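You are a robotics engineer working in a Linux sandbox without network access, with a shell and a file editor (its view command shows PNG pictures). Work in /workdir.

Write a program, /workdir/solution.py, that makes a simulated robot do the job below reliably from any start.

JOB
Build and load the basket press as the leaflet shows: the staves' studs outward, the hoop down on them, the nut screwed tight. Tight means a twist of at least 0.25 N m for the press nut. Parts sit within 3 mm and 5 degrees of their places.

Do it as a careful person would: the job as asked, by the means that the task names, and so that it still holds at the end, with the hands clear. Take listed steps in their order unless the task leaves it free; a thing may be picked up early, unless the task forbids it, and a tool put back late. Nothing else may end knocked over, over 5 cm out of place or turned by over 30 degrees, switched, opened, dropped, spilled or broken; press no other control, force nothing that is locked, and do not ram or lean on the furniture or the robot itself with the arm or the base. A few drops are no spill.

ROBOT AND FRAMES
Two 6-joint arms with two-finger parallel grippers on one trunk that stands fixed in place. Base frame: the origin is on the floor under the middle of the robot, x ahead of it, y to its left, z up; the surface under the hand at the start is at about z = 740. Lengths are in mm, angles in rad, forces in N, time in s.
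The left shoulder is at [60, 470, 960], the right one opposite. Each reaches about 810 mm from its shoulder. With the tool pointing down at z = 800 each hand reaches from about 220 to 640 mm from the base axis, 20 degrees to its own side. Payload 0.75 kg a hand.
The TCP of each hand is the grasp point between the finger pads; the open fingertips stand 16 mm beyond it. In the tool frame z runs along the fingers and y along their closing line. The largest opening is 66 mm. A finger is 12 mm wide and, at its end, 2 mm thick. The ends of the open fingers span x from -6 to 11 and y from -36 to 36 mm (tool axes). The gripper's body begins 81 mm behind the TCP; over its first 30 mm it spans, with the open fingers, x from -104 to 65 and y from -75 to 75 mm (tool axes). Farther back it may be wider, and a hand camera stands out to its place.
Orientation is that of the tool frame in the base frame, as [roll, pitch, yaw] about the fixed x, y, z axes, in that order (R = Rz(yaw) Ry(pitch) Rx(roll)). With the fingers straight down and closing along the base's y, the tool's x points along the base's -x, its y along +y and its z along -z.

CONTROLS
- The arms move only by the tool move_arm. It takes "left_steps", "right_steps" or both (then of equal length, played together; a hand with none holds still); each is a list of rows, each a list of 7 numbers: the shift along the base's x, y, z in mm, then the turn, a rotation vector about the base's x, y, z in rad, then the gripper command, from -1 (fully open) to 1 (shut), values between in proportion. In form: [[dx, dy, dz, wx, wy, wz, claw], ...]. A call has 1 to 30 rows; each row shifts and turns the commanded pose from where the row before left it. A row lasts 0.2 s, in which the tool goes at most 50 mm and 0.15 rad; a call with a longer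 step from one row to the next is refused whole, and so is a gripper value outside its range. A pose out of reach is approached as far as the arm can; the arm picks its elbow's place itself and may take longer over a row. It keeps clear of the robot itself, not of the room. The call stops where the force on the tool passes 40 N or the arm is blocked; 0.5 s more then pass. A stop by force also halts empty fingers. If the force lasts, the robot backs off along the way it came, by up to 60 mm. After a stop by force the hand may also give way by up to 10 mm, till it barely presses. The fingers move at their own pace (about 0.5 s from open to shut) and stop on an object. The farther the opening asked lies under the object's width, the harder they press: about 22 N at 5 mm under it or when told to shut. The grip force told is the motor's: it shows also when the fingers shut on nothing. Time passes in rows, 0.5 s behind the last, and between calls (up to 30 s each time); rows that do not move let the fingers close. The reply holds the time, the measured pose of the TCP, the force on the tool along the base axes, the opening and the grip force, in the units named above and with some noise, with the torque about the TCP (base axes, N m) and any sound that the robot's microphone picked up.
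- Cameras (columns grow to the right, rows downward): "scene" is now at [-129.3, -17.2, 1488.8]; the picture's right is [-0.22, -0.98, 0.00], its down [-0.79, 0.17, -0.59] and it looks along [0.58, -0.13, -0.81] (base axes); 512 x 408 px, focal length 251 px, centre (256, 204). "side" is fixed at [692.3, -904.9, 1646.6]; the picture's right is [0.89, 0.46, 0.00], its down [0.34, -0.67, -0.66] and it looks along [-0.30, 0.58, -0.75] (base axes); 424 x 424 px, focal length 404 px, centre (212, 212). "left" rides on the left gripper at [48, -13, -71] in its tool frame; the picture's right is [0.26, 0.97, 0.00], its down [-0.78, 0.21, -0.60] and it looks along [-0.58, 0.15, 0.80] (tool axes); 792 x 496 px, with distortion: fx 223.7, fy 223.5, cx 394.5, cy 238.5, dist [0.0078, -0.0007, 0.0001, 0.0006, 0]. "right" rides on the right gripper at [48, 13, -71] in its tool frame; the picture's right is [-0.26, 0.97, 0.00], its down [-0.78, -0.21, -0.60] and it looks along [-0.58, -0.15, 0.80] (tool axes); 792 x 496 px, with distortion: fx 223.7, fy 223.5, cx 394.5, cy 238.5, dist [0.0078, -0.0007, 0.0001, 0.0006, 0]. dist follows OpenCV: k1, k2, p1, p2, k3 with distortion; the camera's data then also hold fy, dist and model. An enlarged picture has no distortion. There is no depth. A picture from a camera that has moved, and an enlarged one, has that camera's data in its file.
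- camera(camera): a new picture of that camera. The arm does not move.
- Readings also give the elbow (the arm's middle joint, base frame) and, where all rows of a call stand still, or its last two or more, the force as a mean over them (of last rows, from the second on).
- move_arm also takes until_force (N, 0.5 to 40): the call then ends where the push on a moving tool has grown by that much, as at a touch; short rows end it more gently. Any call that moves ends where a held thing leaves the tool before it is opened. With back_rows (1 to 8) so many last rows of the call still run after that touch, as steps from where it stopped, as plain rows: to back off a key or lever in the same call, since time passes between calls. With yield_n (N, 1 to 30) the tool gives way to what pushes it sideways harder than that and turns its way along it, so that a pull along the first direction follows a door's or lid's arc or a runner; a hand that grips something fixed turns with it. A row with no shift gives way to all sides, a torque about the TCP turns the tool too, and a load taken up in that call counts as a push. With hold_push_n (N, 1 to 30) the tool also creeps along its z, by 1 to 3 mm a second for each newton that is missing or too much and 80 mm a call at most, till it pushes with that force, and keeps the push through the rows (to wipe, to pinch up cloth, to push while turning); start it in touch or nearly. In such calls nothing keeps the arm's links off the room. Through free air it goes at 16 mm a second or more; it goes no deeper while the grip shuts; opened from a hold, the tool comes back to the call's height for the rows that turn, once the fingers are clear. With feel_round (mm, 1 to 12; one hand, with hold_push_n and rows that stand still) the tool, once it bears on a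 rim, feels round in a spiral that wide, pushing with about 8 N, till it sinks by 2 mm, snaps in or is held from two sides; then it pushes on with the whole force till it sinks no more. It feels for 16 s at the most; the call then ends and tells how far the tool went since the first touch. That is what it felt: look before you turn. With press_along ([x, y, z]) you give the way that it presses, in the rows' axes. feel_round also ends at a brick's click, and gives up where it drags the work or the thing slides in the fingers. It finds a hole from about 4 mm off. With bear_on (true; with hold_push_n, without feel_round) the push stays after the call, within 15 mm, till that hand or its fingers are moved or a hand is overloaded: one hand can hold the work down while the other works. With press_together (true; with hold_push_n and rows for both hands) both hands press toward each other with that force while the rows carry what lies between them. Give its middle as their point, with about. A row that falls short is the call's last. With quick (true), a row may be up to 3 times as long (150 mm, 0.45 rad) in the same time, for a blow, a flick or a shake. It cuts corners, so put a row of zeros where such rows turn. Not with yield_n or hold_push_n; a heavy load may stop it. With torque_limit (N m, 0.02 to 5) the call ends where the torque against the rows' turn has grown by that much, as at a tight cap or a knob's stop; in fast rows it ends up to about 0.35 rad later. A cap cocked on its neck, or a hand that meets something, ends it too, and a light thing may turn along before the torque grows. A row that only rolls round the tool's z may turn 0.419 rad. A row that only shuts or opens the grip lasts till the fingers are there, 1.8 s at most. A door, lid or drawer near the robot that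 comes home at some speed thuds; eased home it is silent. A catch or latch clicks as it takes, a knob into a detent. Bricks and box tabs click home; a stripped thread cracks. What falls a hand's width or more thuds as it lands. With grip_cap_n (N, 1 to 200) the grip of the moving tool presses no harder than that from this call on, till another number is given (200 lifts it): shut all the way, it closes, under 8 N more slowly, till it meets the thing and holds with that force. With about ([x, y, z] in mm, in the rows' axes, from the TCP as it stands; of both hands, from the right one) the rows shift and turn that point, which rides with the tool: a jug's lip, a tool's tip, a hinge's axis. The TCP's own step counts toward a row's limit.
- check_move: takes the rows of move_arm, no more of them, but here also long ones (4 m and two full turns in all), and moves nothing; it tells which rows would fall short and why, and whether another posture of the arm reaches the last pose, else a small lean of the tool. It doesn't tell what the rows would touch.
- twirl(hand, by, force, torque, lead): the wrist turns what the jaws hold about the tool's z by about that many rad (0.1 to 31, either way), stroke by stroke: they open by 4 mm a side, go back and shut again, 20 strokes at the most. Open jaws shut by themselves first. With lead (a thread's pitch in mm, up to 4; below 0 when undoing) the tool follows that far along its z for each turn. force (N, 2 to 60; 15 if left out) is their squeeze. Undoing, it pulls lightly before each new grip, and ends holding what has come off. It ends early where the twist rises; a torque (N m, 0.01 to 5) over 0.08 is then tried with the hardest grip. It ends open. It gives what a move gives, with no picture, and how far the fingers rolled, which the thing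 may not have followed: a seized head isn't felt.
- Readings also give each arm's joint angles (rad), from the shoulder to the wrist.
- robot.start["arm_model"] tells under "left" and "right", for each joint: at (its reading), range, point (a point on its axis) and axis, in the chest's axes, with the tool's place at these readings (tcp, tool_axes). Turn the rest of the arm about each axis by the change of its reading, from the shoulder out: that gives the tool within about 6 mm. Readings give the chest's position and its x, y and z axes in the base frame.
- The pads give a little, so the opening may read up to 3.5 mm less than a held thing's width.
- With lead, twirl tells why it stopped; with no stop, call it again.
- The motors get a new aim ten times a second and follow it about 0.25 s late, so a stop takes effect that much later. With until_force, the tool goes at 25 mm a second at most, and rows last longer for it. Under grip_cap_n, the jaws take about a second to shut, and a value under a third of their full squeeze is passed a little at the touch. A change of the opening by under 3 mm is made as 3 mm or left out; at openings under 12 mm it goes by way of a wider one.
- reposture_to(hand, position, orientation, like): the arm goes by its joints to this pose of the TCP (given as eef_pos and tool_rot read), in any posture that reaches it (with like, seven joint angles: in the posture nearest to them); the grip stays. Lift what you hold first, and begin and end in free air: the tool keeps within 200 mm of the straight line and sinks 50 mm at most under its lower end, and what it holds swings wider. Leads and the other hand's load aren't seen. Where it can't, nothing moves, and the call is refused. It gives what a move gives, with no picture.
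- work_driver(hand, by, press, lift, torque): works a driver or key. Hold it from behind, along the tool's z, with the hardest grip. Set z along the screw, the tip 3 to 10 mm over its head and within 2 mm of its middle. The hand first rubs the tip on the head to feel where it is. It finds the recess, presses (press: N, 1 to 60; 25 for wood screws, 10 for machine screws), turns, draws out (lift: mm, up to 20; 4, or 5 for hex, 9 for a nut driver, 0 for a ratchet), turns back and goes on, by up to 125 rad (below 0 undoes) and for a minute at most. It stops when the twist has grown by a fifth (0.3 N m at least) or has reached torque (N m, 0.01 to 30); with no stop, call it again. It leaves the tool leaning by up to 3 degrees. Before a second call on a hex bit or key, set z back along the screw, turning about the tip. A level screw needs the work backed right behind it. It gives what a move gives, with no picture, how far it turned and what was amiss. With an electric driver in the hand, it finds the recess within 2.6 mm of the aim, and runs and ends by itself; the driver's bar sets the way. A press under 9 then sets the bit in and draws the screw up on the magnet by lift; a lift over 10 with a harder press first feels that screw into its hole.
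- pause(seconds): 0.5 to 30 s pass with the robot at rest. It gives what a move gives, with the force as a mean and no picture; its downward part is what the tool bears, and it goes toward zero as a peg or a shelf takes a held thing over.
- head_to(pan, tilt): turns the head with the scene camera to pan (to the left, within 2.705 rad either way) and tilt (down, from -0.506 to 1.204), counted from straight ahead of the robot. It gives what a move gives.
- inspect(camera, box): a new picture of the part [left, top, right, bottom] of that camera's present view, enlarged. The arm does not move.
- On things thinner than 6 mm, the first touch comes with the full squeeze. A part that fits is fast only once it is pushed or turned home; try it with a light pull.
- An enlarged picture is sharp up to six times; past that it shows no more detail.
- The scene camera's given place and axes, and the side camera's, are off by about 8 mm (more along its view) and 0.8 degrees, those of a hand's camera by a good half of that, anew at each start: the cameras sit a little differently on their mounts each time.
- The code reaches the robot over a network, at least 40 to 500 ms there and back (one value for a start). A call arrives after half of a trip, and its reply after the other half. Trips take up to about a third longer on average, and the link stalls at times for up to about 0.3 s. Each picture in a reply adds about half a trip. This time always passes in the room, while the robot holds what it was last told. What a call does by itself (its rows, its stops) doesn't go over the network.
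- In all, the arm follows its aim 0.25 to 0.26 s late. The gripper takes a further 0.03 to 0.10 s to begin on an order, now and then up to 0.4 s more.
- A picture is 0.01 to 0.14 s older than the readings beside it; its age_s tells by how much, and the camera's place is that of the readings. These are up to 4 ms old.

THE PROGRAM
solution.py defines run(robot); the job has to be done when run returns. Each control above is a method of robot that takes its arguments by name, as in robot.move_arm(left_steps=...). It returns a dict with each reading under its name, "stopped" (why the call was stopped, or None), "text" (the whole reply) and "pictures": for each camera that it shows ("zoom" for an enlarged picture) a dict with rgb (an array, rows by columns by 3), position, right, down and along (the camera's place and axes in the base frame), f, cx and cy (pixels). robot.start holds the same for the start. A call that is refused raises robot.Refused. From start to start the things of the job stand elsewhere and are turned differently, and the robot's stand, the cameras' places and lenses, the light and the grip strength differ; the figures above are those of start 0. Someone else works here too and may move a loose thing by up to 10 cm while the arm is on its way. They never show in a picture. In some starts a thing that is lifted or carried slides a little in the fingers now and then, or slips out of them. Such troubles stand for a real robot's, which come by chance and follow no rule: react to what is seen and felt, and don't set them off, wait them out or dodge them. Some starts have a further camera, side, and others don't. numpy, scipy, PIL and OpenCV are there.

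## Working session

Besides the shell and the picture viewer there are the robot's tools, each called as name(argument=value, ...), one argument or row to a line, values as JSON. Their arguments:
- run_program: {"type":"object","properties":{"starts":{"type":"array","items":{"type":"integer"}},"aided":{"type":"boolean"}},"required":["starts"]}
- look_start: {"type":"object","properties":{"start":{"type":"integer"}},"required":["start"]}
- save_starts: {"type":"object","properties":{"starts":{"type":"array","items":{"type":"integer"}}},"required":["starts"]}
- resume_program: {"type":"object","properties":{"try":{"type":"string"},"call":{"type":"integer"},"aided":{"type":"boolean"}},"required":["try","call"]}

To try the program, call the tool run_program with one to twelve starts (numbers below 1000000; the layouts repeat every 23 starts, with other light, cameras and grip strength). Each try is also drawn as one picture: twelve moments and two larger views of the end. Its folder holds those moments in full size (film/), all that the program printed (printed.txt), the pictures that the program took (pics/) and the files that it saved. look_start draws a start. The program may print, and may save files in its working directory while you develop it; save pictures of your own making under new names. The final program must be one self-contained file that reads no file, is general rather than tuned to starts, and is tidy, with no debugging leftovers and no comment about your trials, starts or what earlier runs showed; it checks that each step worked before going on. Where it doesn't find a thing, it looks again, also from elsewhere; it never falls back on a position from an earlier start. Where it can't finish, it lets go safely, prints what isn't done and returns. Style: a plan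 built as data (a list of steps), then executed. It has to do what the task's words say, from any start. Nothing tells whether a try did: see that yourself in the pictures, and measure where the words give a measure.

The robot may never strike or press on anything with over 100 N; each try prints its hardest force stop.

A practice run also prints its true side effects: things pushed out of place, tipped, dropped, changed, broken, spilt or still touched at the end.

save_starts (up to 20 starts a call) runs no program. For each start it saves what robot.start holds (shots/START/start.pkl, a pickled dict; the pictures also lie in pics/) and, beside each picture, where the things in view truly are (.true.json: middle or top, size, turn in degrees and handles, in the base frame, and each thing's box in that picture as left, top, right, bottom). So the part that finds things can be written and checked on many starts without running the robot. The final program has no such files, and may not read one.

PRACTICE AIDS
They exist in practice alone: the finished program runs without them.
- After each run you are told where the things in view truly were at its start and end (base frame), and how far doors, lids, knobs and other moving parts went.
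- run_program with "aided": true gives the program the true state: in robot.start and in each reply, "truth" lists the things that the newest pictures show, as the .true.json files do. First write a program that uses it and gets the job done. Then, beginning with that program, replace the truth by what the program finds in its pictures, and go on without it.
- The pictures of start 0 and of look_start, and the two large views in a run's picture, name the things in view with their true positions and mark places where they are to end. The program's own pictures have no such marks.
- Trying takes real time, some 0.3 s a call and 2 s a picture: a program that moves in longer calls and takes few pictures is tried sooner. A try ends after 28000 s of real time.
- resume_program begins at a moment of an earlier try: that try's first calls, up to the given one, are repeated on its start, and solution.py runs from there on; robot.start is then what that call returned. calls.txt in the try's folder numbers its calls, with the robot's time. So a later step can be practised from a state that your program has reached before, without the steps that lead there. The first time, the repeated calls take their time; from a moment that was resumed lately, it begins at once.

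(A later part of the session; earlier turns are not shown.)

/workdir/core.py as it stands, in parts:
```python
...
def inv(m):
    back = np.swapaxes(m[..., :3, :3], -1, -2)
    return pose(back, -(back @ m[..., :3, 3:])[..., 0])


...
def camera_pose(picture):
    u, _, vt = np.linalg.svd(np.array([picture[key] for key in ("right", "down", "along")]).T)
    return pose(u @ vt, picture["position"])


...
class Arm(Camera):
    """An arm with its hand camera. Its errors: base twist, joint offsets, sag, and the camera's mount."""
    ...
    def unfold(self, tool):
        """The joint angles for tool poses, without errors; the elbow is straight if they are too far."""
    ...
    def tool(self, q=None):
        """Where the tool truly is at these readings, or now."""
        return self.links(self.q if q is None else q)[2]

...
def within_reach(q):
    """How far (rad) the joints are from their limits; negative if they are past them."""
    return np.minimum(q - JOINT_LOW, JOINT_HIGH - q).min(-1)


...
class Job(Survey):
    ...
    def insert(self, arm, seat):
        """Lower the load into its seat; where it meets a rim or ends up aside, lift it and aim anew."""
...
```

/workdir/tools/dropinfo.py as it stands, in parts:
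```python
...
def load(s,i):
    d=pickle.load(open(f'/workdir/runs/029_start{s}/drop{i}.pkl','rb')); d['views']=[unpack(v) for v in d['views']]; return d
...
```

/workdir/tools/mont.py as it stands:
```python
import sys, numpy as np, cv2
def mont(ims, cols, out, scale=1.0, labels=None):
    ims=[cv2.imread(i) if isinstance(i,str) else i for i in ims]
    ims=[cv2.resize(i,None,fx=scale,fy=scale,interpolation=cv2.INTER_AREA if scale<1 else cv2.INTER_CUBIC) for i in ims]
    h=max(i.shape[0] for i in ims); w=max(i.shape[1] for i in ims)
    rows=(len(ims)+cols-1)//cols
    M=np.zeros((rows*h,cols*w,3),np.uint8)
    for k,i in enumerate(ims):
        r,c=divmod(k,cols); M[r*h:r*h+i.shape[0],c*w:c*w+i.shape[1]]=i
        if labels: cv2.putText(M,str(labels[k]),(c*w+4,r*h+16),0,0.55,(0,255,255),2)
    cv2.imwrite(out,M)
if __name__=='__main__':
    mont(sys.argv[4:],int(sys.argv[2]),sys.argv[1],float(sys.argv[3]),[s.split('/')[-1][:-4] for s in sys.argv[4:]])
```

run_program(
  starts=[134,135,136,137],
)

```text
start 134: the program ran to its end; ended at 1739 s after 794 calls; force stops 0; side effects: none; picture: runs/050_start134/film.png
truly, at the start (base frame, mm): oak stave middle [383.0, 140.0, 792.0], turned 139.0 degrees; oak stave middle [600.0, 146.0, 792.0], turned -170.0 degrees; oak stave middle [599.0, -194.0, 792.0], turned -3.0 degrees; oak stave middle [256.0, -93.0, 792.0], turned 167.0 degrees; oak stave middle [453.0, -78.0, 792.0], turned 125.0 degrees; oak stave middle [285.0, 220.0, 792.0], turned -47.0 degrees; oak stave middle [307.0, 130.0, 792.0], turned -34.0 degrees; oak stave middle [279.0, -165.0, 792.0], turned -59.0 degrees; iron hoop middle [527.0, -372.0, 748.0], turned 63.0 degrees; pomace parcel middle [577.0, -93.0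, 780.0], turned 150.0 degrees; half board middle [312.0, -276.0, 753.0], turned -74.0 degrees; press block middle [457.0, -678.0, 753.0], turned -85.0 degrees; pomace parcel middle [299.0, 27.0, 780.0], turned -153.0 degrees; half board middle [296.0, -525.0, 753.0], turned 72.0 degrees; press block middle [362.0, -630.0, 753.0], turned 98.0 degrees; press nut middle [328.0, -91.0, 756.0], turned -4.0 degrees
truly, at the end (base frame, mm): oak stave middle [371.0, -200.0, 842.0], turned -90.0 degrees; oak stave middle [388.0, -242.0, 842.0], turned -45.0 degrees; oak stave middle [472.0, -242.0, 842.0], turned 45.0 degrees; oak stave middle [430.0, -141.0, 842.0], turned 180.0 degrees; oak stave middle [472.0, -158.0, 842.0], turned 135.0 degrees; oak stave middle [430.0, -259.0, 842.0], turned 0.0 degrees; oak stave middle [388.0, -158.0, 842.0], turned -135.0 degrees; oak stave middle [490.0, -200.0, 842.0], turned 90.0 degrees; iron hoop middle [430.0, -199.0, 872.0], turned -90.0 degrees; pomace parcel middle [402.0, -200.0, 830.0], turned 90.0 degrees; half board middle [456.0, -199.0, 883.0], turned -89.0 degrees; press block middle [431.0, -221.0, 895.0], turned 90.0 degrees; pomace parcel middle [459.0, -200.0, 830.0], turned -90.0 degrees; half board middle [405.0, -201.0, 883.0], turned 91.0 degrees; press block middle [429.0, -178.0, 895.0], turned 90.0 degrees; press nut middle [430.0, -200.0, 924.0], turned 20.0 degrees
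Trouble: the fingers do not get round the hoop
The press is built and the nut is tight.

start 135: the program ran to its end; ended at 1563 s after 791 calls; force stops 0; side effects: none; picture: runs/050_start135/film.png
truly, at the start (base frame, mm): oak stave middle [429.0, -126.0, 792.0], turned -159.0 degrees; oak stave middle [557.0, -304.0, 792.0], turned 45.0 degrees; oak stave middle [318.0, -335.0, 792.0], turned -10.0 degrees; oak stave middle [270.0, -267.0, 792.0], turned -177.0 degrees; oak stave middle [303.0, 147.0, 792.0], turned -78.0 degrees; oak stave middle [579.0, 151.0, 792.0], turned -54.0 degrees; oak stave middle [343.0, 100.0, 792.0], turned -177.0 degrees; oak stave middle [305.0, 41.0, 792.0], turned -33.0 degrees; iron hoop middle [494.0, -444.0, 748.0], turned 175.0 degrees; pomace parcel middle [382.0, -42.0, 780.0], turned 91.0 degrees; half board middle [316.0, -537.0, 753.0], turned 2.0 degrees; press block middle [297.0, -743.0, 753.0], turned -117.0 degrees; pomace parcel middle [539.0, -178.0, 780.0], turned 153.0 degrees; half board middle [599.0, -695.0, 753.0], turned 29.0 degrees; press block middle [655.0, -525.0, 753.0], turned 67.0 degrees; press nut middle [273.0, -67.0, 756.0], turned 174.0 degrees
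truly, at the end (base frame, mm): oak stave middle [489.0, -250.0, 842.0], turned 90.0 degrees; oak stave middle [388.0, -208.0, 842.0], turned -135.0 degrees; oak stave middle [472.0, -208.0, 842.0], turned 135.0 degrees; oak stave middle [472.0, -292.0, 842.0], turned 45.0 degrees; oak stave middle [430.0, -309.0, 842.0], turned 0.0 degrees; oak stave middle [389.0, -292.0, 842.0], turned -45.0 degrees; oak stave middle [371.0, -250.0, 842.0], turned -90.0 degrees; oak stave middle [430.0, -190.0, 842.0], turned -180.0 degrees; iron hoop middle [432.0, -249.0, 872.0], turned 90.0 degrees; pomace parcel middle [457.0, -250.0, 830.0], turned -90.0 degrees; half board middle [456.0, -249.0, 883.0], turned -89.0 degrees; press block middle [430.0, -229.0, 895.0], turned 90.0 degrees; pomace parcel middle [401.0, -249.0, 830.0], turned 89.0 degrees; half board middle [405.0, -249.0, 883.0], turned 91.0 degrees; press block middle [429.0, -271.0, 895.0], turned -90.0 degrees; press nut middle [430.0, -250.0, 924.0], turned 21.0 degrees
Trouble: the hoop has left the fingers
Trouble: the hoop has left the fingers
The press is built and the nut is tight.

start 136: the program ran to its end; ended at 2733 s after 1316 calls; force stops 0; side effects: none; picture: runs/050_start136/film.png
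truly, at the start (base frame, mm): oak stave middle [576.0, -97.0, 792.0], turned -21.0 degrees; oak stave middle [441.0, 319.0, 792.0], turned -60.0 degrees; oak stave middle [630.0, 221.0, 792.0], turned 69.0 degrees; oak stave middle [395.0, 274.0, 792.0], turned -103.0 degrees; oak stave middle [313.0, 62.0, 792.0], turned -171.0 degrees; oak stave middle [628.0, 73.0, 792.0], turned -27.0 degrees; oak stave middle [368.0, -6.0, 792.0], turned 67.0 degrees; oak stave middle [327.0, -60.0, 792.0], turned 76.0 degrees; iron hoop middle [531.0, -411.0, 748.0], turned 179.0 degrees; pomace parcel middle [330.0, 303.0, 780.0], turned 117.0 degrees; half board middle [307.0, -345.0, 753.0], turned -177.0 degrees; press block middle [257.0, -563.0, 753.0], turned -154.0 degrees; pomace parcel middle [328.0, 182.0, 780.0], turned -19.0 degrees; half board middle [283.0, -450.0, 753.0], turned -66.0 degrees; press block middle [420.0, -566.0, 753.0], turned -151.0 degrees; press nut middle [449.0, -287.0, 756.0], turned 54.0 degrees
truly, at the end (base frame, mm): oak stave middle [472.0, -108.0, 842.0], turned 135.0 degrees; oak stave middle [430.0, -209.0, 842.0], turned 0.0 degrees; oak stave middle [388.0, -192.0, 842.0], turned -45.0 degrees; oak stave middle [388.0, -108.0, 842.0], turned -135.0 degrees; oak stave middle [430.0, -91.0, 842.0], turned 180.0 degrees; oak stave middle [371.0, -150.0, 842.0], turned -90.0 degrees; oak stave middle [490.0, -150.0, 842.0], turned 90.0 degrees; oak stave middle [472.0, -192.0, 842.0], turned 45.0 degrees; iron hoop middle [430.0, -151.0, 872.0], turned -90.0 degrees; pomace parcel middle [404.0, -149.0, 830.0], turned 91.0 degrees; half board middle [455.0, -150.0, 883.0], turned -90.0 degrees; press block middle [431.0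, -170.0, 895.0], turned -90.0 degrees; pomace parcel middle [457.0, -151.0, 830.0], turned -90.0 degrees; half board middle [404.0, -149.0, 883.0], turned 90.0 degrees; press block middle [430.0, -129.0, 895.0], turned -91.0 degrees; press nut middle [430.0, -150.0, 924.0], turned 50.0 degrees
Trouble: the hoop has shifted too far in the fingers
Trouble: the hoop has shifted too far in the fingers
Trouble: the hoop has shifted too far in the fingers
Trouble: the hoop has shifted too far in the fingers
Trouble: the hoop has shifted too far in the fingers
The press is built and the nut is tight.

start 137: the program ran to its end; ended at 1689 s after 770 calls; force stops 0; side effects: none; picture: runs/050_start137/film.png
truly, at the start (base frame, mm): oak stave middle [552.0, -75.0, 792.0], turned -81.0 degrees; oak stave middle [327.0, -14.0, 792.0], turned -78.0 degrees; oak stave middle [314.0, 203.0, 792.0], turned 36.0 degrees; oak stave middle [370.0, 197.0, 792.0], turned 11.0 degrees; oak stave middle [579.0, -152.0, 792.0], turned -126.0 degrees; oak stave middle [424.0, 320.0, 792.0], turned 153.0 degrees; oak stave middle [612.0, 98.0, 792.0], turned 88.0 degrees; oak stave middle [601.0, 182.0, 792.0], turned 163.0 degrees; iron hoop middle [527.0, -452.0, 748.0], turned -87.0 degrees; pomace parcel middle [299.0, -206.0, 780.0], turned 144.0 degrees; half board middle [357.0, -367.0, 753.0], turned 92.0 degrees; press block middle [378.0, -511.0, 753.0], turned 115.0 degrees; pomace parcel middle [306.0, 132.0, 780.0], turned 12.0 degrees; half board middle [301.0, -652.0, 753.0], turned 10.0 degrees; press block middle [678.0, -536.0, 753.0], turned -127.0 degrees; press nut middle [544.0, -241.0, 756.0], turned 28.0 degrees
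truly, at the end (base frame, mm): oak stave middle [472.0, -108.0, 842.0], turned 135.0 degrees; oak stave middle [489.0, -150.0, 842.0], turned 90.0 degrees; oak stave middle [388.0, -108.0, 842.0], turned -135.0 degrees; oak stave middle [472.0, -192.0, 842.0], turned 45.0 degrees; oak stave middle [430.0, -91.0, 842.0], turned 180.0 degrees; oak stave middle [430.0, -210.0, 842.0], turned 0.0 degrees; oak stave middle [388.0, -192.0, 842.0], turned -44.0 degrees; oak stave middle [371.0, -150.0, 842.0], turned -90.0 degrees; iron hoop middle [430.0, -150.0, 872.0], turned -90.0 degrees; pomace parcel middle [458.0, -150.0, 830.0], turned -90.0 degrees; half board middle [406.0, -150.0, 883.0], turned 90.0 degrees; press block middle [430.0, -128.0, 895.0], turned -91.0 degrees; pomace parcel middle [404.0, -150.0, 830.0], turned 89.0 degrees; half board middle [456.0, -150.0, 883.0], turned -90.0 degrees; press block middle [429.0, -172.0, 895.0], turned 90.0 degrees; press nut middle [430.0, -150.0, 924.0], turned 136.0 degrees
Trouble: the left arm was stopped on its way: stopped in row 7 (left hand): the held thing left the tool; the commanded pose is now the measured one
The press is built and the nut is tight.
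```

```bash
cd /workdir && cat > tools/sheet.py <<'E'
"""Offline: contact sheet of a run's close-up pictures between two picture numbers. usage: run a b [cols scale]"""
import sys,json,glob; sys.path.insert(0,'/workdir/tools')
from mont import mont
run=sys.argv[1]; a,b=int(sys.argv[2]),int(sys.argv[3]); cols=int(sys.argv[4]) if len(sys.argv)>4 else 10; sc=float(sys.argv[5]) if len(sys.argv)>5 else .24
L=sorted((int(f.split('/')[-1].split('_')[0]),f) for f in glob.glob(run+'/pics/*_zoom.json'))
K=[]
for n,f in L:
    d=json.load(open(f))
    if a<=n<=b and d['position'][0]>50 and d['position'][2]<1125: K.append((n,f[:-4]+'png'))
print(len(K),L[-1][0]); K=K[:90]
mont([f for n,f in K],cols,'/tmp/m.png',sc,[n for n,f in K])
E
python3 tools/sheet.py runs/050_start136 560 1300 9 0.24
```

```text
102 1347
```

View /tmp/m.png

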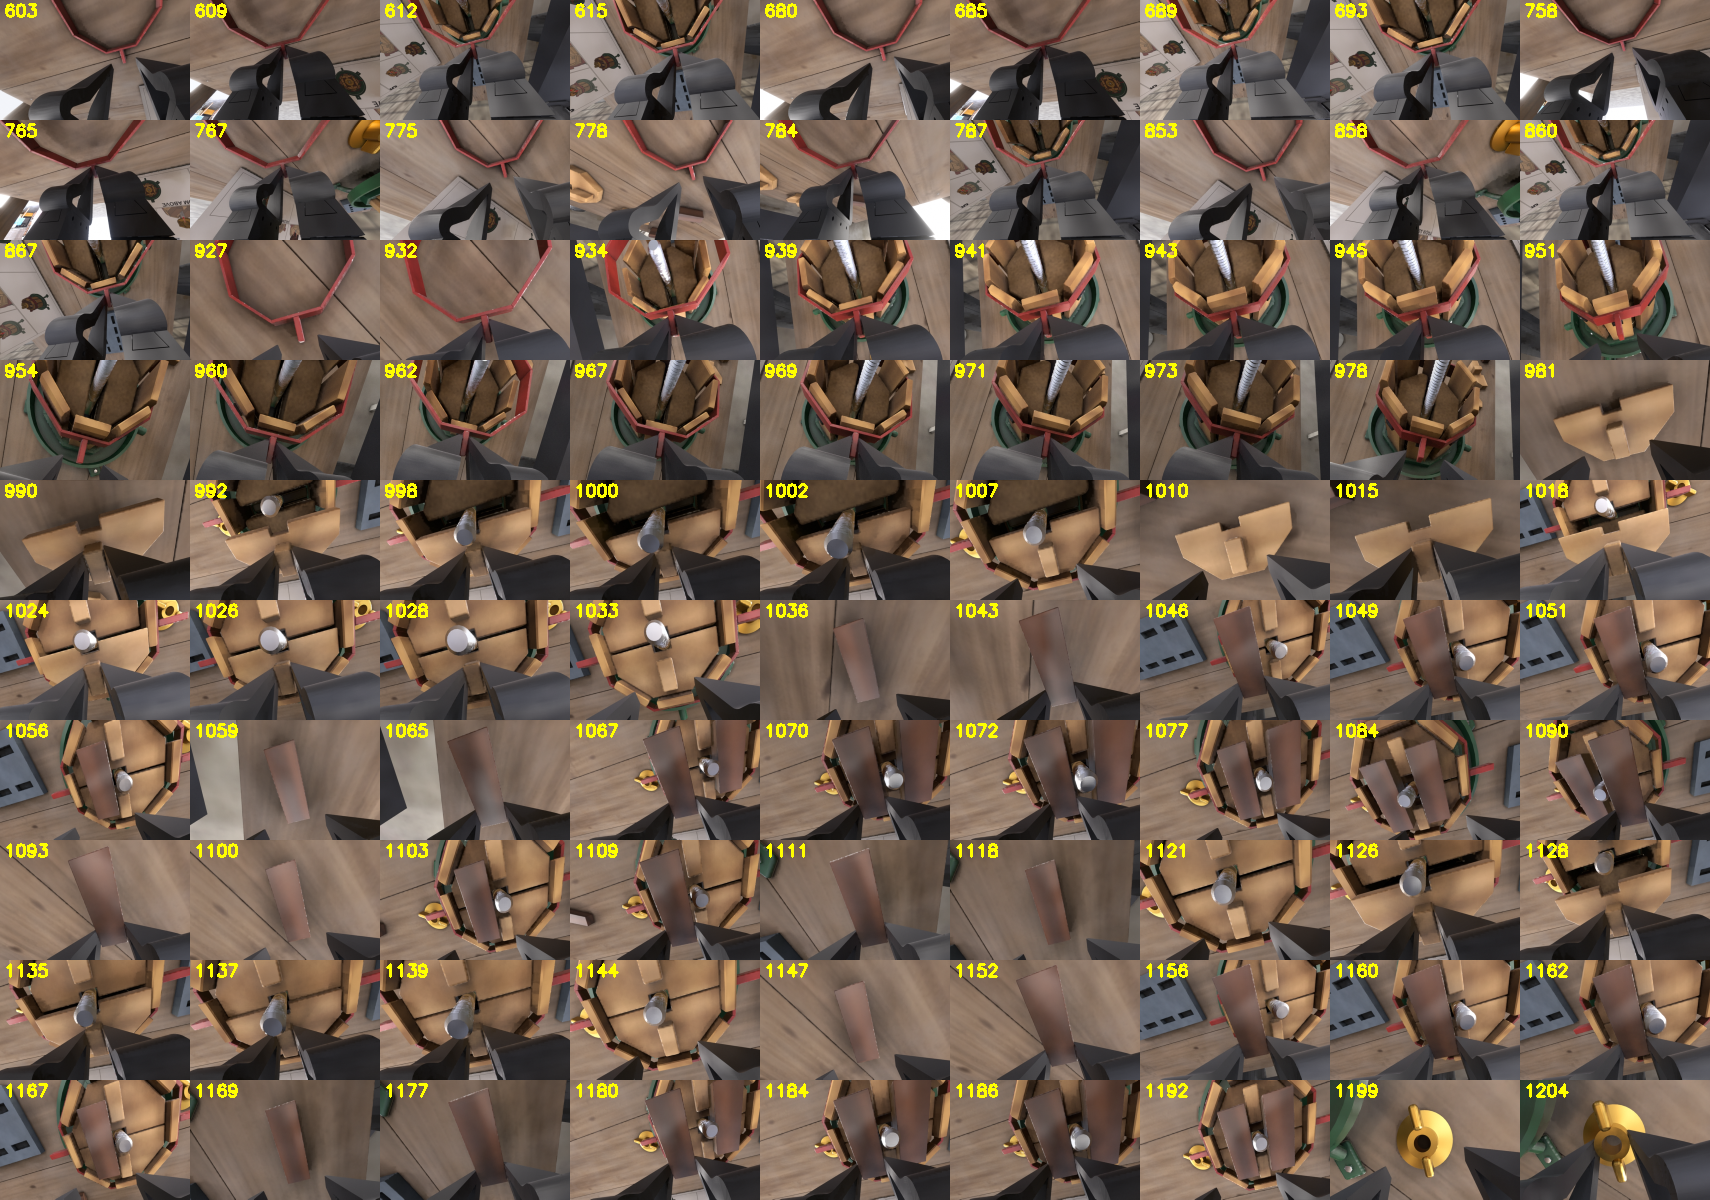

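```bash
cd /workdir && cat > /tmp/hoop.py <<'E'
import sys,json,glob,pickle; sys.path[:0]=['/workdir','/workdir/tools']
from core import *
np.set_printoptions(precision=2,suppress=True,linewidth=170)
run=sys.argv[1]; st=pickle.load(open('/workdir/shots/0/start.pkl','rb')); arm=Arm('right',st)
for n in sys.argv[2:]:
    d=json.load(open(f'{run}/pics/{n}_zoom.json'))
    cam=camera_pose({k:np.array(d[k]) for k in('right','down','along','position')}); tool=cam@inv(arm.mount); q=arm.unfold(tool)
    print(n,tool[:3,3].round(),'z',tool[:3,2],'x',tool[:3,0],'lean %.0f'%np.degrees(np.arccos(-tool[2,2])),'q',q,'spare %.2f'%within_reach(q))
E
python3 /tmp/hoop.py runs/050_start136 603 609 612 615 680 685 689 693 758 765 767 778 784 787 853 858 860 867 927 932 934 945 960 973; cd runs/050_start136/pics; python3 ../../../tools/mont.py /tmp/m.png 3 0.7 609_zoom.png 612_zoom.png 615_zoom.png 784_zoom.png 787_zoom.png 867_zoom.png
```

```text
603 [ 571. -416.  808.] z [ 0.06 -0.   -1.  ] x [-1.    0.06 -0.06] lean 3 q [ 0.11  0.7   1.37 -0.01  1.02  0.17] spare 0.50
609 [ 574. -420.  782.] z [ 0.04  0.   -1.  ] x [-1.    0.06 -0.04] lean 2 q [ 0.1   0.76  1.35 -0.    0.99  0.16] spare 0.44
612 [427. -62. 928.] z [ 0.02 -0.12 -0.99] x [-0.03 -0.99  0.12] lean 7 q [ 0.87  0.85  0.68 -0.09  1.69 -0.68] spare 0.26
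615 [430. -58. 904.] z [ 0.02 -0.25 -0.97] x [-0.04 -0.97  0.25] lean 15 q [ 0.9   1.1   0.3  -0.18  1.93 -0.68] spare -0.12
680 [ 572. -420.  809.] z [ 0.05  0.   -1.  ] x [-1.    0.07 -0.05] lean 3 q [ 0.1   0.71  1.35 -0.    1.03  0.16] spare 0.50
685 [ 571. -420.  780.] z [ 0.04 -0.   -1.  ] x [-1.    0.06 -0.04] lean 2 q [ 0.1   0.76  1.36 -0.01  0.99  0.16] spare 0.44
689 [426. -63. 929.] z [ 0.02 -0.08 -1.  ] x [-0.03 -1.    0.08] lean 5 q [ 0.86  0.81  0.75 -0.07  1.64 -0.68] spare 0.33
693 [427. -61. 896.] z [ 0.01 -0.22 -0.98] x [-0.03 -0.98  0.22] lean 13 q [ 0.89  0.97  0.56 -0.15  1.77 -0.67] spare 0.14
758 [ 558. -418.  809.] z [ 0.3  -0.01 -0.95] x [-0.95  0.06 -0.3 ] lean 18 q [ 0.12  0.54  1.7  -0.07  0.6   0.24] spare 0.40
765 [ 573. -419.  787.] z [ 0.31 -0.   -0.95] x [-0.95  0.06 -0.31] lean 18 q [ 0.11  0.62  1.64 -0.07  0.56  0.23] spare 0.36
767 [ 587. -343.  787.] z [ 0.1   0.12 -0.99] x [-0.51 -0.85 -0.15] lean 9 q [ 0.2   0.79  1.29  0.12  0.95 -0.89] spare 0.42
778 [ 505. -488.  806.] z [ 0.05 -0.01 -1.  ] x [0.52 0.85 0.02] lean 3 q [-0.04  0.51  1.73 -0.    0.85  2.09] spare 0.65
784 [ 505. -486.  781.] z [ 0.04 -0.01 -1.  ] x [0.52 0.85 0.01] lean 2 q [-0.03  0.57  1.72 -0.01  0.8   2.1 ] spare 0.60
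787 [428. -62. 932.] z [ 0.02 -0.1  -1.  ] x [-0.02 -1.    0.1 ] lean 6 q [ 0.87  0.83  0.7  -0.08  1.67 -0.69] spare 0.28
853 [ 588. -344.  808.] z [ 0.05  0.01 -1.  ] x [-0.53 -0.85 -0.03] lean 3 q [ 0.24  0.8   1.18 -0.01  1.11 -0.77] spare 0.41
858 [ 588. -345.  781.] z [ 0.04  0.01 -1.  ] x [-0.53 -0.85 -0.03] lean 2 q [ 0.23  0.85  1.17  0.    1.07 -0.78] spare 0.35
860 [426. -60. 932.] z [ 0.02 -0.1  -0.99] x [-0.03 -0.99  0.1 ] lean 6 q [ 0.87  0.84  0.68 -0.08  1.68 -0.68] spare 0.26
867 [430. -56. 899.] z [ 0.01 -0.25 -0.97] x [-0.04 -0.97  0.25] lean 14 q [ 0.9   1.14  0.21 -0.18  1.97 -0.69] spare -0.21
927 [ 503. -513.  792.] z [ 0.29  0.39 -0.87] x [0.47 0.74 0.49] lean 29 q [-0.3   0.53  1.88  0.78  0.71  1.24] spare 0.51
932 [ 515. -493.  775.] z [ 0.29  0.39 -0.88] x [0.46 0.74 0.48] lean 29 q [-0.25  0.58  1.85  0.8   0.67  1.26] spare 0.47
934 [ 433. -236.  930.] z [ 0.05  0.54 -0.84] x [0.03 0.84 0.54] lean 33 q [0.33 0.21 1.86 0.66 0.93 1.58] spare 0.73
945 [ 432. -239.  873.] z [ 0.04  0.73 -0.69] x [0.03 0.69 0.73] lean 47 q [0.23 0.35 2.   1.11 0.89 1.06] spare 0.69
960 [430. -68. 893.] z [ 0.03 -0.46 -0.89] x [ 0.42 -0.8   0.43] lean 28 q [ 0.94  1.2   0.2  -0.35  2.1  -1.2 ] spare -0.22
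973 [426. -68. 872.] z [ 0.01 -0.74 -0.67] x [ 0.4  -0.61  0.68] lean 48 q [ 0.99  1.31  0.2  -0.59  2.29 -1.25] spare -0.22
```

View /tmp/m.png

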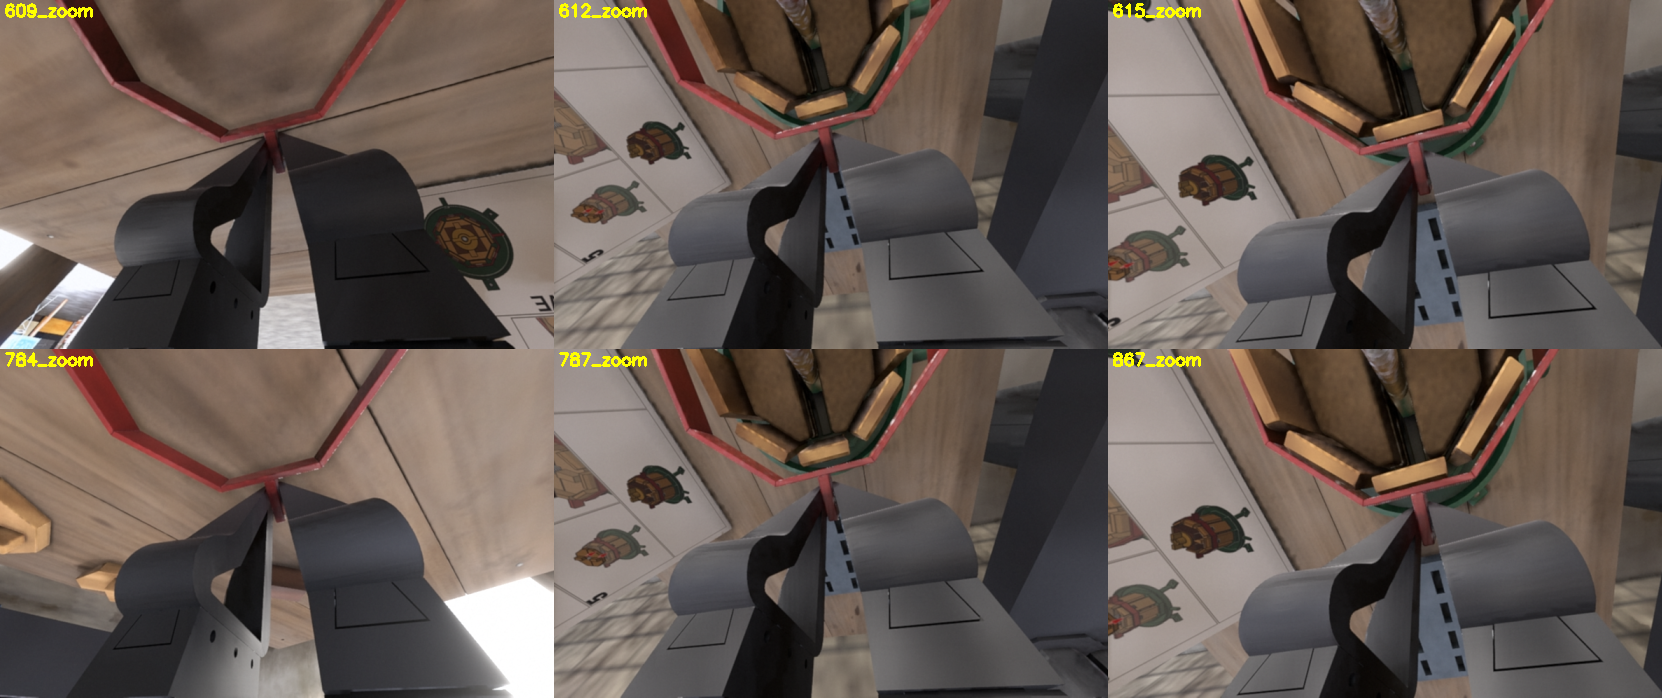

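```bash
cd /workdir && wc -l src/*.py && cat src/9_job.py
```

```text
   175 src/1_geo.py
   140 src/2_parts.py
   180 src/3_views.py
   254 src/4_find.py
   253 src/5_arms.py
   119 src/6_rig.py
   307 src/7_plan.py
   133 src/8_survey.py
   432 src/9_job.py
  1993 total
# ---------------------------------------------------------------- the job

SEATED = (2, 2, 1, 0.015, 0.015, 0.04)             # how a part that was let go may stand from its seat
PROBES = 1.2 * np.array([(0, 0), (0, 0), (-1, 0), (1, 0), (0, 1), (0, -1), (0, 0), (-1, 1), (1, -1), (-1, -1), (1, 1)])
DOUBT = {"board": 0.0, "block": 0.6}               # what a look with the head camera adds to a part's leeway
BASKET = Shape([lathe((78, FLOOR), (78, 168), (30, SPINDLE), sides=12)], 10)
APRON = Bulk([lathe((140, 0), (140, 10), sides=12)])  # the bench round a part that is hemmed in


def stages(thing, more):
    """How a part may be set down when it is to get to its seat in so many more moves."""
    kind, now = KINDS[thing.kind], rest_of(thing.kind, thing.where)
    if more == 1:
        return [SAME] + kind.tips * (now is not SAME)
    return [now] + [rest for rest in kind.rests[1:] if rest[2, 2] > now[2, 2] + 0.3]


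def holds(arm):
    """Whether the fingers are still kept apart by their load."""
    return arm.load is not None and arm.width > 0.4 * arm.load.grasp.width


class Job(Survey):
    """The steps of building the press."""

    # ------------------------------------------------------------ choosing

    def seat_poses(self, kind, seat):
        return self.press @ KINDS[kind].seats[seat] @ KINDS[kind].twins

    def open_seats(self, kind):
        """The numbers of the empty seats, the one farthest from the right shoulder first."""
        taken = [thing.seat for thing in self.things if thing.kind == kind]
        reach = length((self.press @ KINDS[kind].seats - self.right.shoulder)[:, :2, 3])
        return [k for k in np.argsort(-reach) if k not in taken]

    def choose(self, loose, seat, relays=(0, 1, 2), shunned=()):
        """Like cheapest, but of the moves for which there is a free way."""
        for _ in range(8):
            move, more = self.cheapest(loose, seat, relays, shunned)
            if not move:
                break
            arm, thing, grasp = move.arm, move.thing, KINDS[move.thing.kind].grasps[move.grasp]
            start = arm.solve(shift(z=LIFT) @ swivelled(thing.where @ grasp.pose, *move.swivel))
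            load = Load(thing, grasp, inv(grasp.pose), None)
            if delivery(arm, start, load, move.goal, self.obstacles(thing), CARES[3:4]) is not None:
                break
            arm.tried.append((thing.kind, move.grasp))
        return move, more

    def cheapest(self, loose, seat, relays, shunned):
        """The best next move of one of some like parts toward a seat, and how many more it needs after that."""
        best, bound = (None, 0), np.inf
        goals = {thing: (self.seat_poses(thing.kind, seat), np.zeros(len(KINDS[thing.kind].twins))) for thing in loose}
        for more, thing in product(range(3), loose):
            obstacles, tired = self.obstacles(thing), 1.5 * thing.moves * more
            if bound < (RELAY + 0.5 + 3 * (more > 1)) * more + tired or not len(goals[thing][0]):
                continue
            if more:
                found = [resting_places(arm, thing.kind, stage, *goals[thing], [*obstacles, *shunned], self.bench)
                         for arm in self.arms for stage in stages(thing, more)]
                goals[thing] = [np.concatenate(column) for column in zip(*found)]
            places, costs = goals[thing]
            for arm in self.arms if len(places) and more in relays else ():
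                move = best_move(arm, thing, places, costs + tired, obstacles, bound)
                if move:
                    best, bound = (move, more), move.cost
        return best

    def shut_off(self, thing):
        """Whether the finished basket would make a thing much harder to take than it is now."""
        now, later = (min(taking(arm, thing, obstacles, 20)[0].min() for arm in self.arms)
                      for obstacles in (self.obstacles(thing), self.obstacles(*self.things) + [(BASKET, self.press)]))
        return later > now + 2

    # ------------------------------------------------------------ looking

    def locate(self, arm, thing, least=0.4):
        """Find a loose thing anew with the hand camera."""
        view, screens = self.look(arm, thing.corners(), 18), self.screens(thing)
        tilt = 0.01 if thing.upright() else 0.04
        fit = hunt(view, [thing.body()], thing.frame(), (5, 5, 1.5, tilt, tilt, 0.06), screens)
        if fit.share < least:
            raise Trouble(f"a {thing.kind} is not where it should be")
        if fit.share > 0.4:
            thing.where = fit.motion @ thing.where
            thing.where = facing([view.reduced(2)], thing, screens, 15)

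    def in_hand(self, arm, margin=12):
        """Measure how the load sits in the fingers, where it may slide and swing; gives the view if it shows that."""
        thing, grasp, held, _ = arm.load
        if not holds(arm):
            raise Trouble(f"the {thing.kind} has left the fingers")
        thing.where = arm.tool() @ held
        view, screens, pads = self.look(arm, thing.corners(), margin), self.screens(thing), arm.tool() @ shift(*PAD)
        between = inv(grasp.pose @ shift(*PAD))

        def fitted(picture, where, *effort):
            slip = inv(pads) @ where @ inv(between)
            flat = pads @ shift(slip[0, 3], 0, slip[2, 3]) @ turn("y", np.arctan2(slip[0, 2], slip[0, 0])) @ between
            fit = align([picture], [(thing.shape, flat)], pads, IN_HAND, screens, *effort, start=where @ inv(flat))
            return fit._replace(motion=fit.motion @ flat)

        def support(fit):
            return (fit.share - 0.25) * fit.count

        best = fitted(view, thing.where, (16, 8, 4))
        if best.count < 70:
            return view
        if best.share < 0.52:
            small = view.reduced(3)
            fits = [fitted(small, pads @ turn("y", swing) @ inv(pads) @ shift(z=-slide) @ thing.where, (8, 4), 16)
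                    for swing, slide in product(np.arange(-8, 9) * 0.14, (0, 7, 14))]
            other = max((fitted(view, fit.motion, (8, 4)) for fit in sorted(fits, key=support)[-4:]), key=support)
            best = other if other.share > 0.45 and support(other) > 1.25 * support(best) else best
        if best.share < 0.36 or support(best) < 16:
            return None
        thing.where, arm.load = best.motion, arm.load._replace(held=inv(arm.tool()) @ best.motion)
        return view

    def watch(self, arm, margin=12):
        """Like in_hand, where the load has to be seen."""
        view = self.in_hand(arm, margin)
        if not view:
            raise Trouble(f"the {arm.load.thing.kind} is not seen well in the fingers")
        return view

    def gauge(self, arm, seat):
        """Look at the load and the press together; gives the seat as it lies for this arm here."""
        return self.seen_seat(self.watch(arm, 22), arm.load.thing, seat)

    def seen_seat(self, view, thing, seat, bare=False):
        """A seat as it lies in a view with a thing before it, going by the press and, unless bare, the parts in it."""
        press, *parts = self.assembly(thing)
        screens = [(*thing.body(), 1.5)] + [(*body, 1.0) for body in parts if bare]
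        fit = align([view], [press] if bare else [press, *parts], seat, (1.5, 1.5, 0.7, 0.004, 0.004, 0.004), screens)
        return fit.motion @ seat if fit.share > 0.3 else seat

    # ------------------------------------------------------------ handling

    def pick(self, move):
        """Take a thing up; tells False if it stands elsewhere than planned for."""
        arm, thing, planned = move.arm, move.thing, move.thing.where
        grasp = KINDS[thing.kind].grasps[move.grasp]
        opening = spread_for(grasp, move.swivel)
        self.travel(arm, backed(swivelled(planned @ grasp.pose, *move.swivel)), opening + 16)
        self.locate(arm, thing)
        if apart(thing.shape, planned, thing.where) > 8:
            return False
        tool = swivelled(thing.where @ grasp.pose, *move.swivel)
        self.glide(arm, backed(tool, 26), opening=opening)
        self.settle(arm, backed(tool, 26), PAD, 1.5)
        arm.tried.append((thing.kind, move.grasp))
        if not self.settle(arm, tool, PAD, 1.2, 1.2, step=4) and length((arm.tool() - tool)[:3, 3]) > 4:
            raise Trouble(f"the fingers do not get round the {thing.kind}")
        self.grip(arm, 0)
        angles = np.linspace(0, move.swivel[0], 9)
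        askew = swivelled(thing.where @ grasp.pose, np.interp(arm.width, breadth(grasp, angles), angles))
        grasp = grasp._replace(pose=inv(thing.where) @ askew)
        arm.load = Load(thing, grasp, inv(grasp.pose), tool)
        self.glide(arm, shift(z=LIFT) @ tool)
        self.in_hand(arm)
        return True

    def holding(self, arm, goal, x=0.0, y=0.0, z=0.0):
        """The tool's pose that holds the load at an offset from a goal, if the hand has room at that goal."""
        tool = goal @ inv(arm.load.held)
        if (within_reach(arm.solve(tool)) < -0.06
                or np.isinf(crowding(arm, way_down(tool), arm.width, self.obstacles(arm.load.thing), -1.5))):
            raise Trouble(f"the {arm.load.thing.kind} has shifted too far in the fingers")
        return beside(goal, (x, y, z)) @ inv(arm.load.held)

    def release(self, arm):
        thing, grasp, held, _ = arm.load
        thing.where, arm.load = arm.tool() @ held, None
        self.relax(arm)
        self.grip(arm, grasp.width + 2 * LET_GO)
        self.glide(arm, backed(arm.tool(), 22), step=4)
        self.glide(arm, backed(arm.tool(), 26), opening=grasp.width + 2 * grasp.gap + 16)

    def set_down(self, arm, goal):
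        """Stand the load on the bench."""
        thing = arm.load.thing
        self.watch(arm)
        self.glide(arm, self.holding(arm, goal, 0, 0, 7), step=5)
        goal = shift(*(arm.tool() @ arm.load.held - goal)[:2, 3]) @ goal
        self.glide(arm, self.holding(arm, goal, 0, 0, -3), step=2, free=False)
        self.release(arm)
        thing.where = at_rest(thing.kind, goal)
        self.locate(arm, thing)

    def deliver(self, arm, goal):
        """Carry the load to just before its goal."""
        self.holding(arm, goal)
        stops = delivery(arm, arm.q, arm.load, goal, self.obstacles(arm.load.thing))
        if stops is None:
            raise Trouble(f"the {arm.load.thing.kind} cannot be brought to its place")
        self.sweep(arm, stops)

    def insert(self, arm, seat):
        """Lower the load into its seat; where it meets a rim or ends up aside, lift it and aim anew."""
        thing = arm.load.thing
        kind, sole = KINDS[thing.kind], thing.shape.corners[thing.shape.corners[:, 2] < 1]
        levels = [*np.arange(kind.gate - 7, 1, -10), kind.drop]
        berth = -kind.berth * unit(carry(inv(seat), self.press[:3, 3])[:2])
        goal, hover = self.gauge(arm, seat), kind.gate + 5
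        for probe in PROBES:
            aside = (berth + probe) * (hover > kind.gate)
            self.settle(arm, self.holding(arm, goal, *aside, hover), arm.load.held[:3, 3], kind.slack, step=5)
            for height in [height for height in levels if height < hover]:
                self.glide(arm, self.holding(arm, goal, *aside * (height > kind.drop), height), step=3, free=False)
                goal = self.gauge(arm, seat)
                miss = inv(goal) @ thing.where
                if miss[2, 3] > max(height + 5, 4.5) or carry(miss, sole)[:, 2].max() > max(height, 0) + 8:
                    hover = kind.gate + 5
                    break
            else:
                if length(miss[:2, 3]) < kind.play and abs(miss[1, 0]) < 0.06:
                    return
                hover = 5
            self.glide(arm, shift(z=hover + 3 - miss[2, 3]) @ arm.tool(), step=5, free=False)
            goal = self.gauge(arm, seat)
        raise Trouble(f"the {thing.kind} does not go into its place")

    def confirm(self, camera, thing, seat, doubt=0.0):
        """Look at a part that was let go in its seat; tells whether it sits there, give or take some mm."""
        view = self.look(camera, thing.corners(), 22)
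        goal = self.seen_seat(view, thing, seat, camera is self.scene)
        fit = align([view], [(thing.shape, goal)], goal @ shift(*thing.shape.middle), SEATED,
                    self.screens(thing), (16, 8, 4))
        if fit.share < 0.3:
            return False
        miss = inv(goal) @ fit.motion @ goal
        sits = (length((carry(miss, thing.shape.middle) - thing.shape.middle)[:2]) < KINDS[thing.kind].leeway + doubt
                and miss[2, 3] < 3 and length(untwist(miss)[3:]) < 0.06)
        thing.where = seat @ (levelled(miss, 0) if sits else miss)
        return sits

    def carry_out(self, move, seat=None):
        """Take a part to the bench, or to the seat with that number."""
        if self.pick(move):
            self.deliver(move.arm, move.goal)
            if seat is None:
                self.set_down(move.arm, move.goal)
            else:
                self.insert(move.arm, move.goal)
                self.release(move.arm)
                move.thing.seat = seat if self.confirm(move.arm, move.thing, move.goal) else None
            move.thing.moves += 1
            move.arm.tried.clear()

    def nudge(self, parts):
        """Where none of some parts can be taken as it lies, stand one up or push it into the open; tells if so."""
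        ways = [best_nudge(self.arms, thing, self.obstacles(thing), self.bench) for thing in parts]
        if all(np.isinf(way[0]) for way in ways):
            return False
        _, thing, arm, tools = min(ways, key=lambda way: way[0])
        self.travel(arm, backed(tools[0], 70), 40)
        self.locate(arm, thing)
        cost, _, _, tools = best_nudge([arm], thing, self.obstacles(thing), self.bench)
        if np.isinf(cost):
            return False
        self.travel(arm, backed(tools[0], 48), 0.1)
        if not self.settle(arm, shift(z=5) @ tools[0], PAD, 2, 2, step=5):
            raise Trouble(f"the fingertips do not get to the {thing.kind}")
        self.lower(arm, shift(z=-5) @ tools[0], 2)
        path = arm.solve(tools)
        self.play(arm, path[1:] - path[0] + arm.aim)
        self.glide(arm, backed(arm.tool(), 48))
        self.take_stock()
        return True

    def make_room(self, parts):
        """Carry off the nearest loose thing that hems in one of some parts."""
        aprons = [(APRON, levelled(part.frame(), BENCH)) for part in parts]
        nearby = [(length((thing.frame() - where)[:2, 3]), thing) for thing, (_, where) in product(self.things, aprons)
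                  if thing.seat is None and thing not in parts]
        for distance, thing in sorted(nearby, key=lambda entry: entry[0]):
            move, _ = self.choose([thing] if distance < 160 else [], 0, (1, 2), aprons)
            if move:
                return self.carry_out(move)
        raise Trouble("no part for this step can be reached")

    def fetch(self):
        """Bring within easy reach what stands far behind the press."""
        for thing in 2 * [thing for thing in self.things if thing.kind != "parcel"]:
            move, _ = self.choose([thing] if self.shut_off(thing) else [], 0, (1, 2))
            if move:
                self.carry_out(move)

    def fill(self, kind, left):
        """Seat parts of a kind till so many seats are left, by way of the bench where one grasp will not do."""
        for _ in range(10):
            seats = self.open_seats(kind)
            if len(seats) <= left:
                return
            loose = [thing for thing in self.things if thing.seat is None]
            astray = [thing for thing in loose if overlap(thing.body(), (BASKET, self.press))]
            parts = [thing for thing in loose if thing.kind == kind]
            if astray:
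                parts = [max(astray, key=lambda thing: thing.frame()[2, 3])]
                seats.sort(key=lambda k: length((self.seat_poses(kind, k)[0] - parts[0].frame())[:2, 3]))
            due = all(thing.kind == kind for thing in parts)
            move, more = self.choose(parts, seats[0]) if due else self.choose(parts, 0, (1, 2))
            if move:
                self.carry_out(move, None if more else seats[0])
            elif not self.nudge(parts):
                self.make_room(parts)
        raise Trouble(f"a {kind} does not get to its place")

    def unshifted(self):
        """Look at the boards and blocks with the head camera; what has shifted, or lies on such, counts as loose."""
        self.park()
        layers = [thing for thing in self.things if thing.kind in DOUBT]
        shifted = [thing for thing in layers if not self.confirm(
            self.scene, thing, self.seat_poses(thing.kind, thing.seat)[0], DOUBT[thing.kind])]
        for thing in layers:
            if thing in shifted or thing.kind == "block" and any(other.kind == "board" for other in shifted):
                thing.seat = None
        return not shifted

    def set_nut(self):
        """Set the nut on the spindle, once the boards and blocks, which nothing holds till then, are in place."""
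        for left in (2, 1, 0):
            self.fill("board", 0)
            self.fill("block", 0)
            if not left or self.unshifted():
                break
        self.fill("nut", 0)

    def tighten(self):
        """Screw the nut down by half turns till it bears on the blocks with the twist asked for."""
        arm, nut = self.right, next(thing for thing in self.things if thing.kind == "nut")
        opening, idle = HUB_GRASP.width + 2 * HUB_GRASP.gap, [0.1]
        for _ in range(40):
            self.travel(arm, backed(stroke(arm, nut.where)[0], 30), opening)
            self.locate(arm, nut, 0.3)
            local = inv(self.press) @ nut.where
            nut.where = self.press @ levelled(local, local[2, 3])
            tools = stroke(arm, nut.where)
            self.travel(arm, backed(tools[0], 30), opening)
            self.settle(arm, tools[0], PAD, 1.5, 1.5, step=4)
            self.grip(arm, 0)
            if abs(arm.width - HUB_GRASP.width) > 4:
                raise Trouble("the fingers have missed the nut's hub")
            before, goal = arm.q[5], np.median(idle) + TIGHT
            aims = arm.solve(shift(z=-2.5) @ tools) - arm.lag.at(arm.q, 0)
            if self.play(arm, [*aims[1:], aims[-1]], torque_limit=0.3):
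                for _ in range(45):
                    if arm.torque < goal and arm.aim[5] < JOINT_HIGH[5]:
                        self.play(arm, [arm.aim + (0, 0, 0, 0, 0, 0.015)] * 2)
            else:
                idle.append(min(arm.torque, 0.3))
            twist_felt, turned = arm.torque, arm.q[5] - before
            self.relax(arm)
            self.grip(arm, opening)
            self.glide(arm, backed(arm.tool(), 30), step=5)
            nut.where = nut.where @ turn("z", -turned) @ shift(z=-turned * PITCH / (2 * PI))
            if twist_felt >= goal:
                if local[2, 3] > NUT_HOME + 4:
                    raise Trouble("the nut has seized above the blocks")
                return
        raise Trouble("the nut does not draw tight")

    # ------------------------------------------------------------ after trouble

    def let_go(self):
        """Put what a hand still holds back where it was taken; open the hand and draw it back."""
        for arm in self.arms:
            if holds(arm) and length((arm.tool() - arm.load.origin)[:2, 3]) > 12:
                self.glide(arm, raised(arm, arm.tool()), step=5, free=False)
                self.travel(arm, raised(arm, arm.load.origin))
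            if holds(arm):
                self.lower(arm, arm.load.origin)
            if arm.load or arm.tool()[2, 3] < BENCH + SPINDLE + 30:
                arm.load = None
                self.relax(arm)
                self.grip(arm, max(arm.opening, arm.width + 2 * LET_GO))
                self.glide(arm, backed(arm.tool(), 35), step=5, free=False)

    def attempt(self, action, arguments):
        """Carry out a step; after trouble, free the hands, look anew and try again. Tells if it is done."""
        for tries in range(TRIES):
            try:
                if tries:
                    self.let_go()
                    if self.bench:
                        self.take_stock()
                getattr(self, action)(*arguments)
                return True
            except (Trouble, self.robot.Refused) as trouble:
                print(f"Trouble: {trouble}")
        return False

    def withdraw(self):
        for action in (self.let_go, self.let_go, self.park):
            try:
                action()
            except (Trouble, self.robot.Refused) as trouble:
                print(f"Trouble: {trouble}")


def seating(words, kind):
    """A step for each seat of a kind of part."""
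    return [(words, "fill", kind, left) for left in reversed(range(len(KINDS[kind].seats)))]


TRIES = 8
PLAN = [
    ("find the press", "find_fixtures"),
    ("calibrate the cameras and arms", "calibrate"),
    ("find the parts", "take_stock"),
    ("fetch the parts from behind the press", "fetch"),
    *seating("load the parcels", "parcel"),
    *seating("stand the staves in their slots, studs outward", "stave"),
    *seating("lower the hoop onto the studs", "hoop"),
    *seating("lay in the half boards", "board"),
    *seating("lay on the blocks", "block"),
    ("set the nut on the spindle", "set_nut"),
    ("screw the nut tight", "tighten"),
]


def run(robot):
    job = Job(robot)
    for number, (_, action, *arguments) in enumerate(PLAN):
        if not job.attempt(action, arguments):
            print("Not done:", "; ".join(dict.fromkeys(step[0] for step in PLAN[number:])))
            break
    else:
        print("The press is built and the nut is tight.")
    job.withdraw()
```

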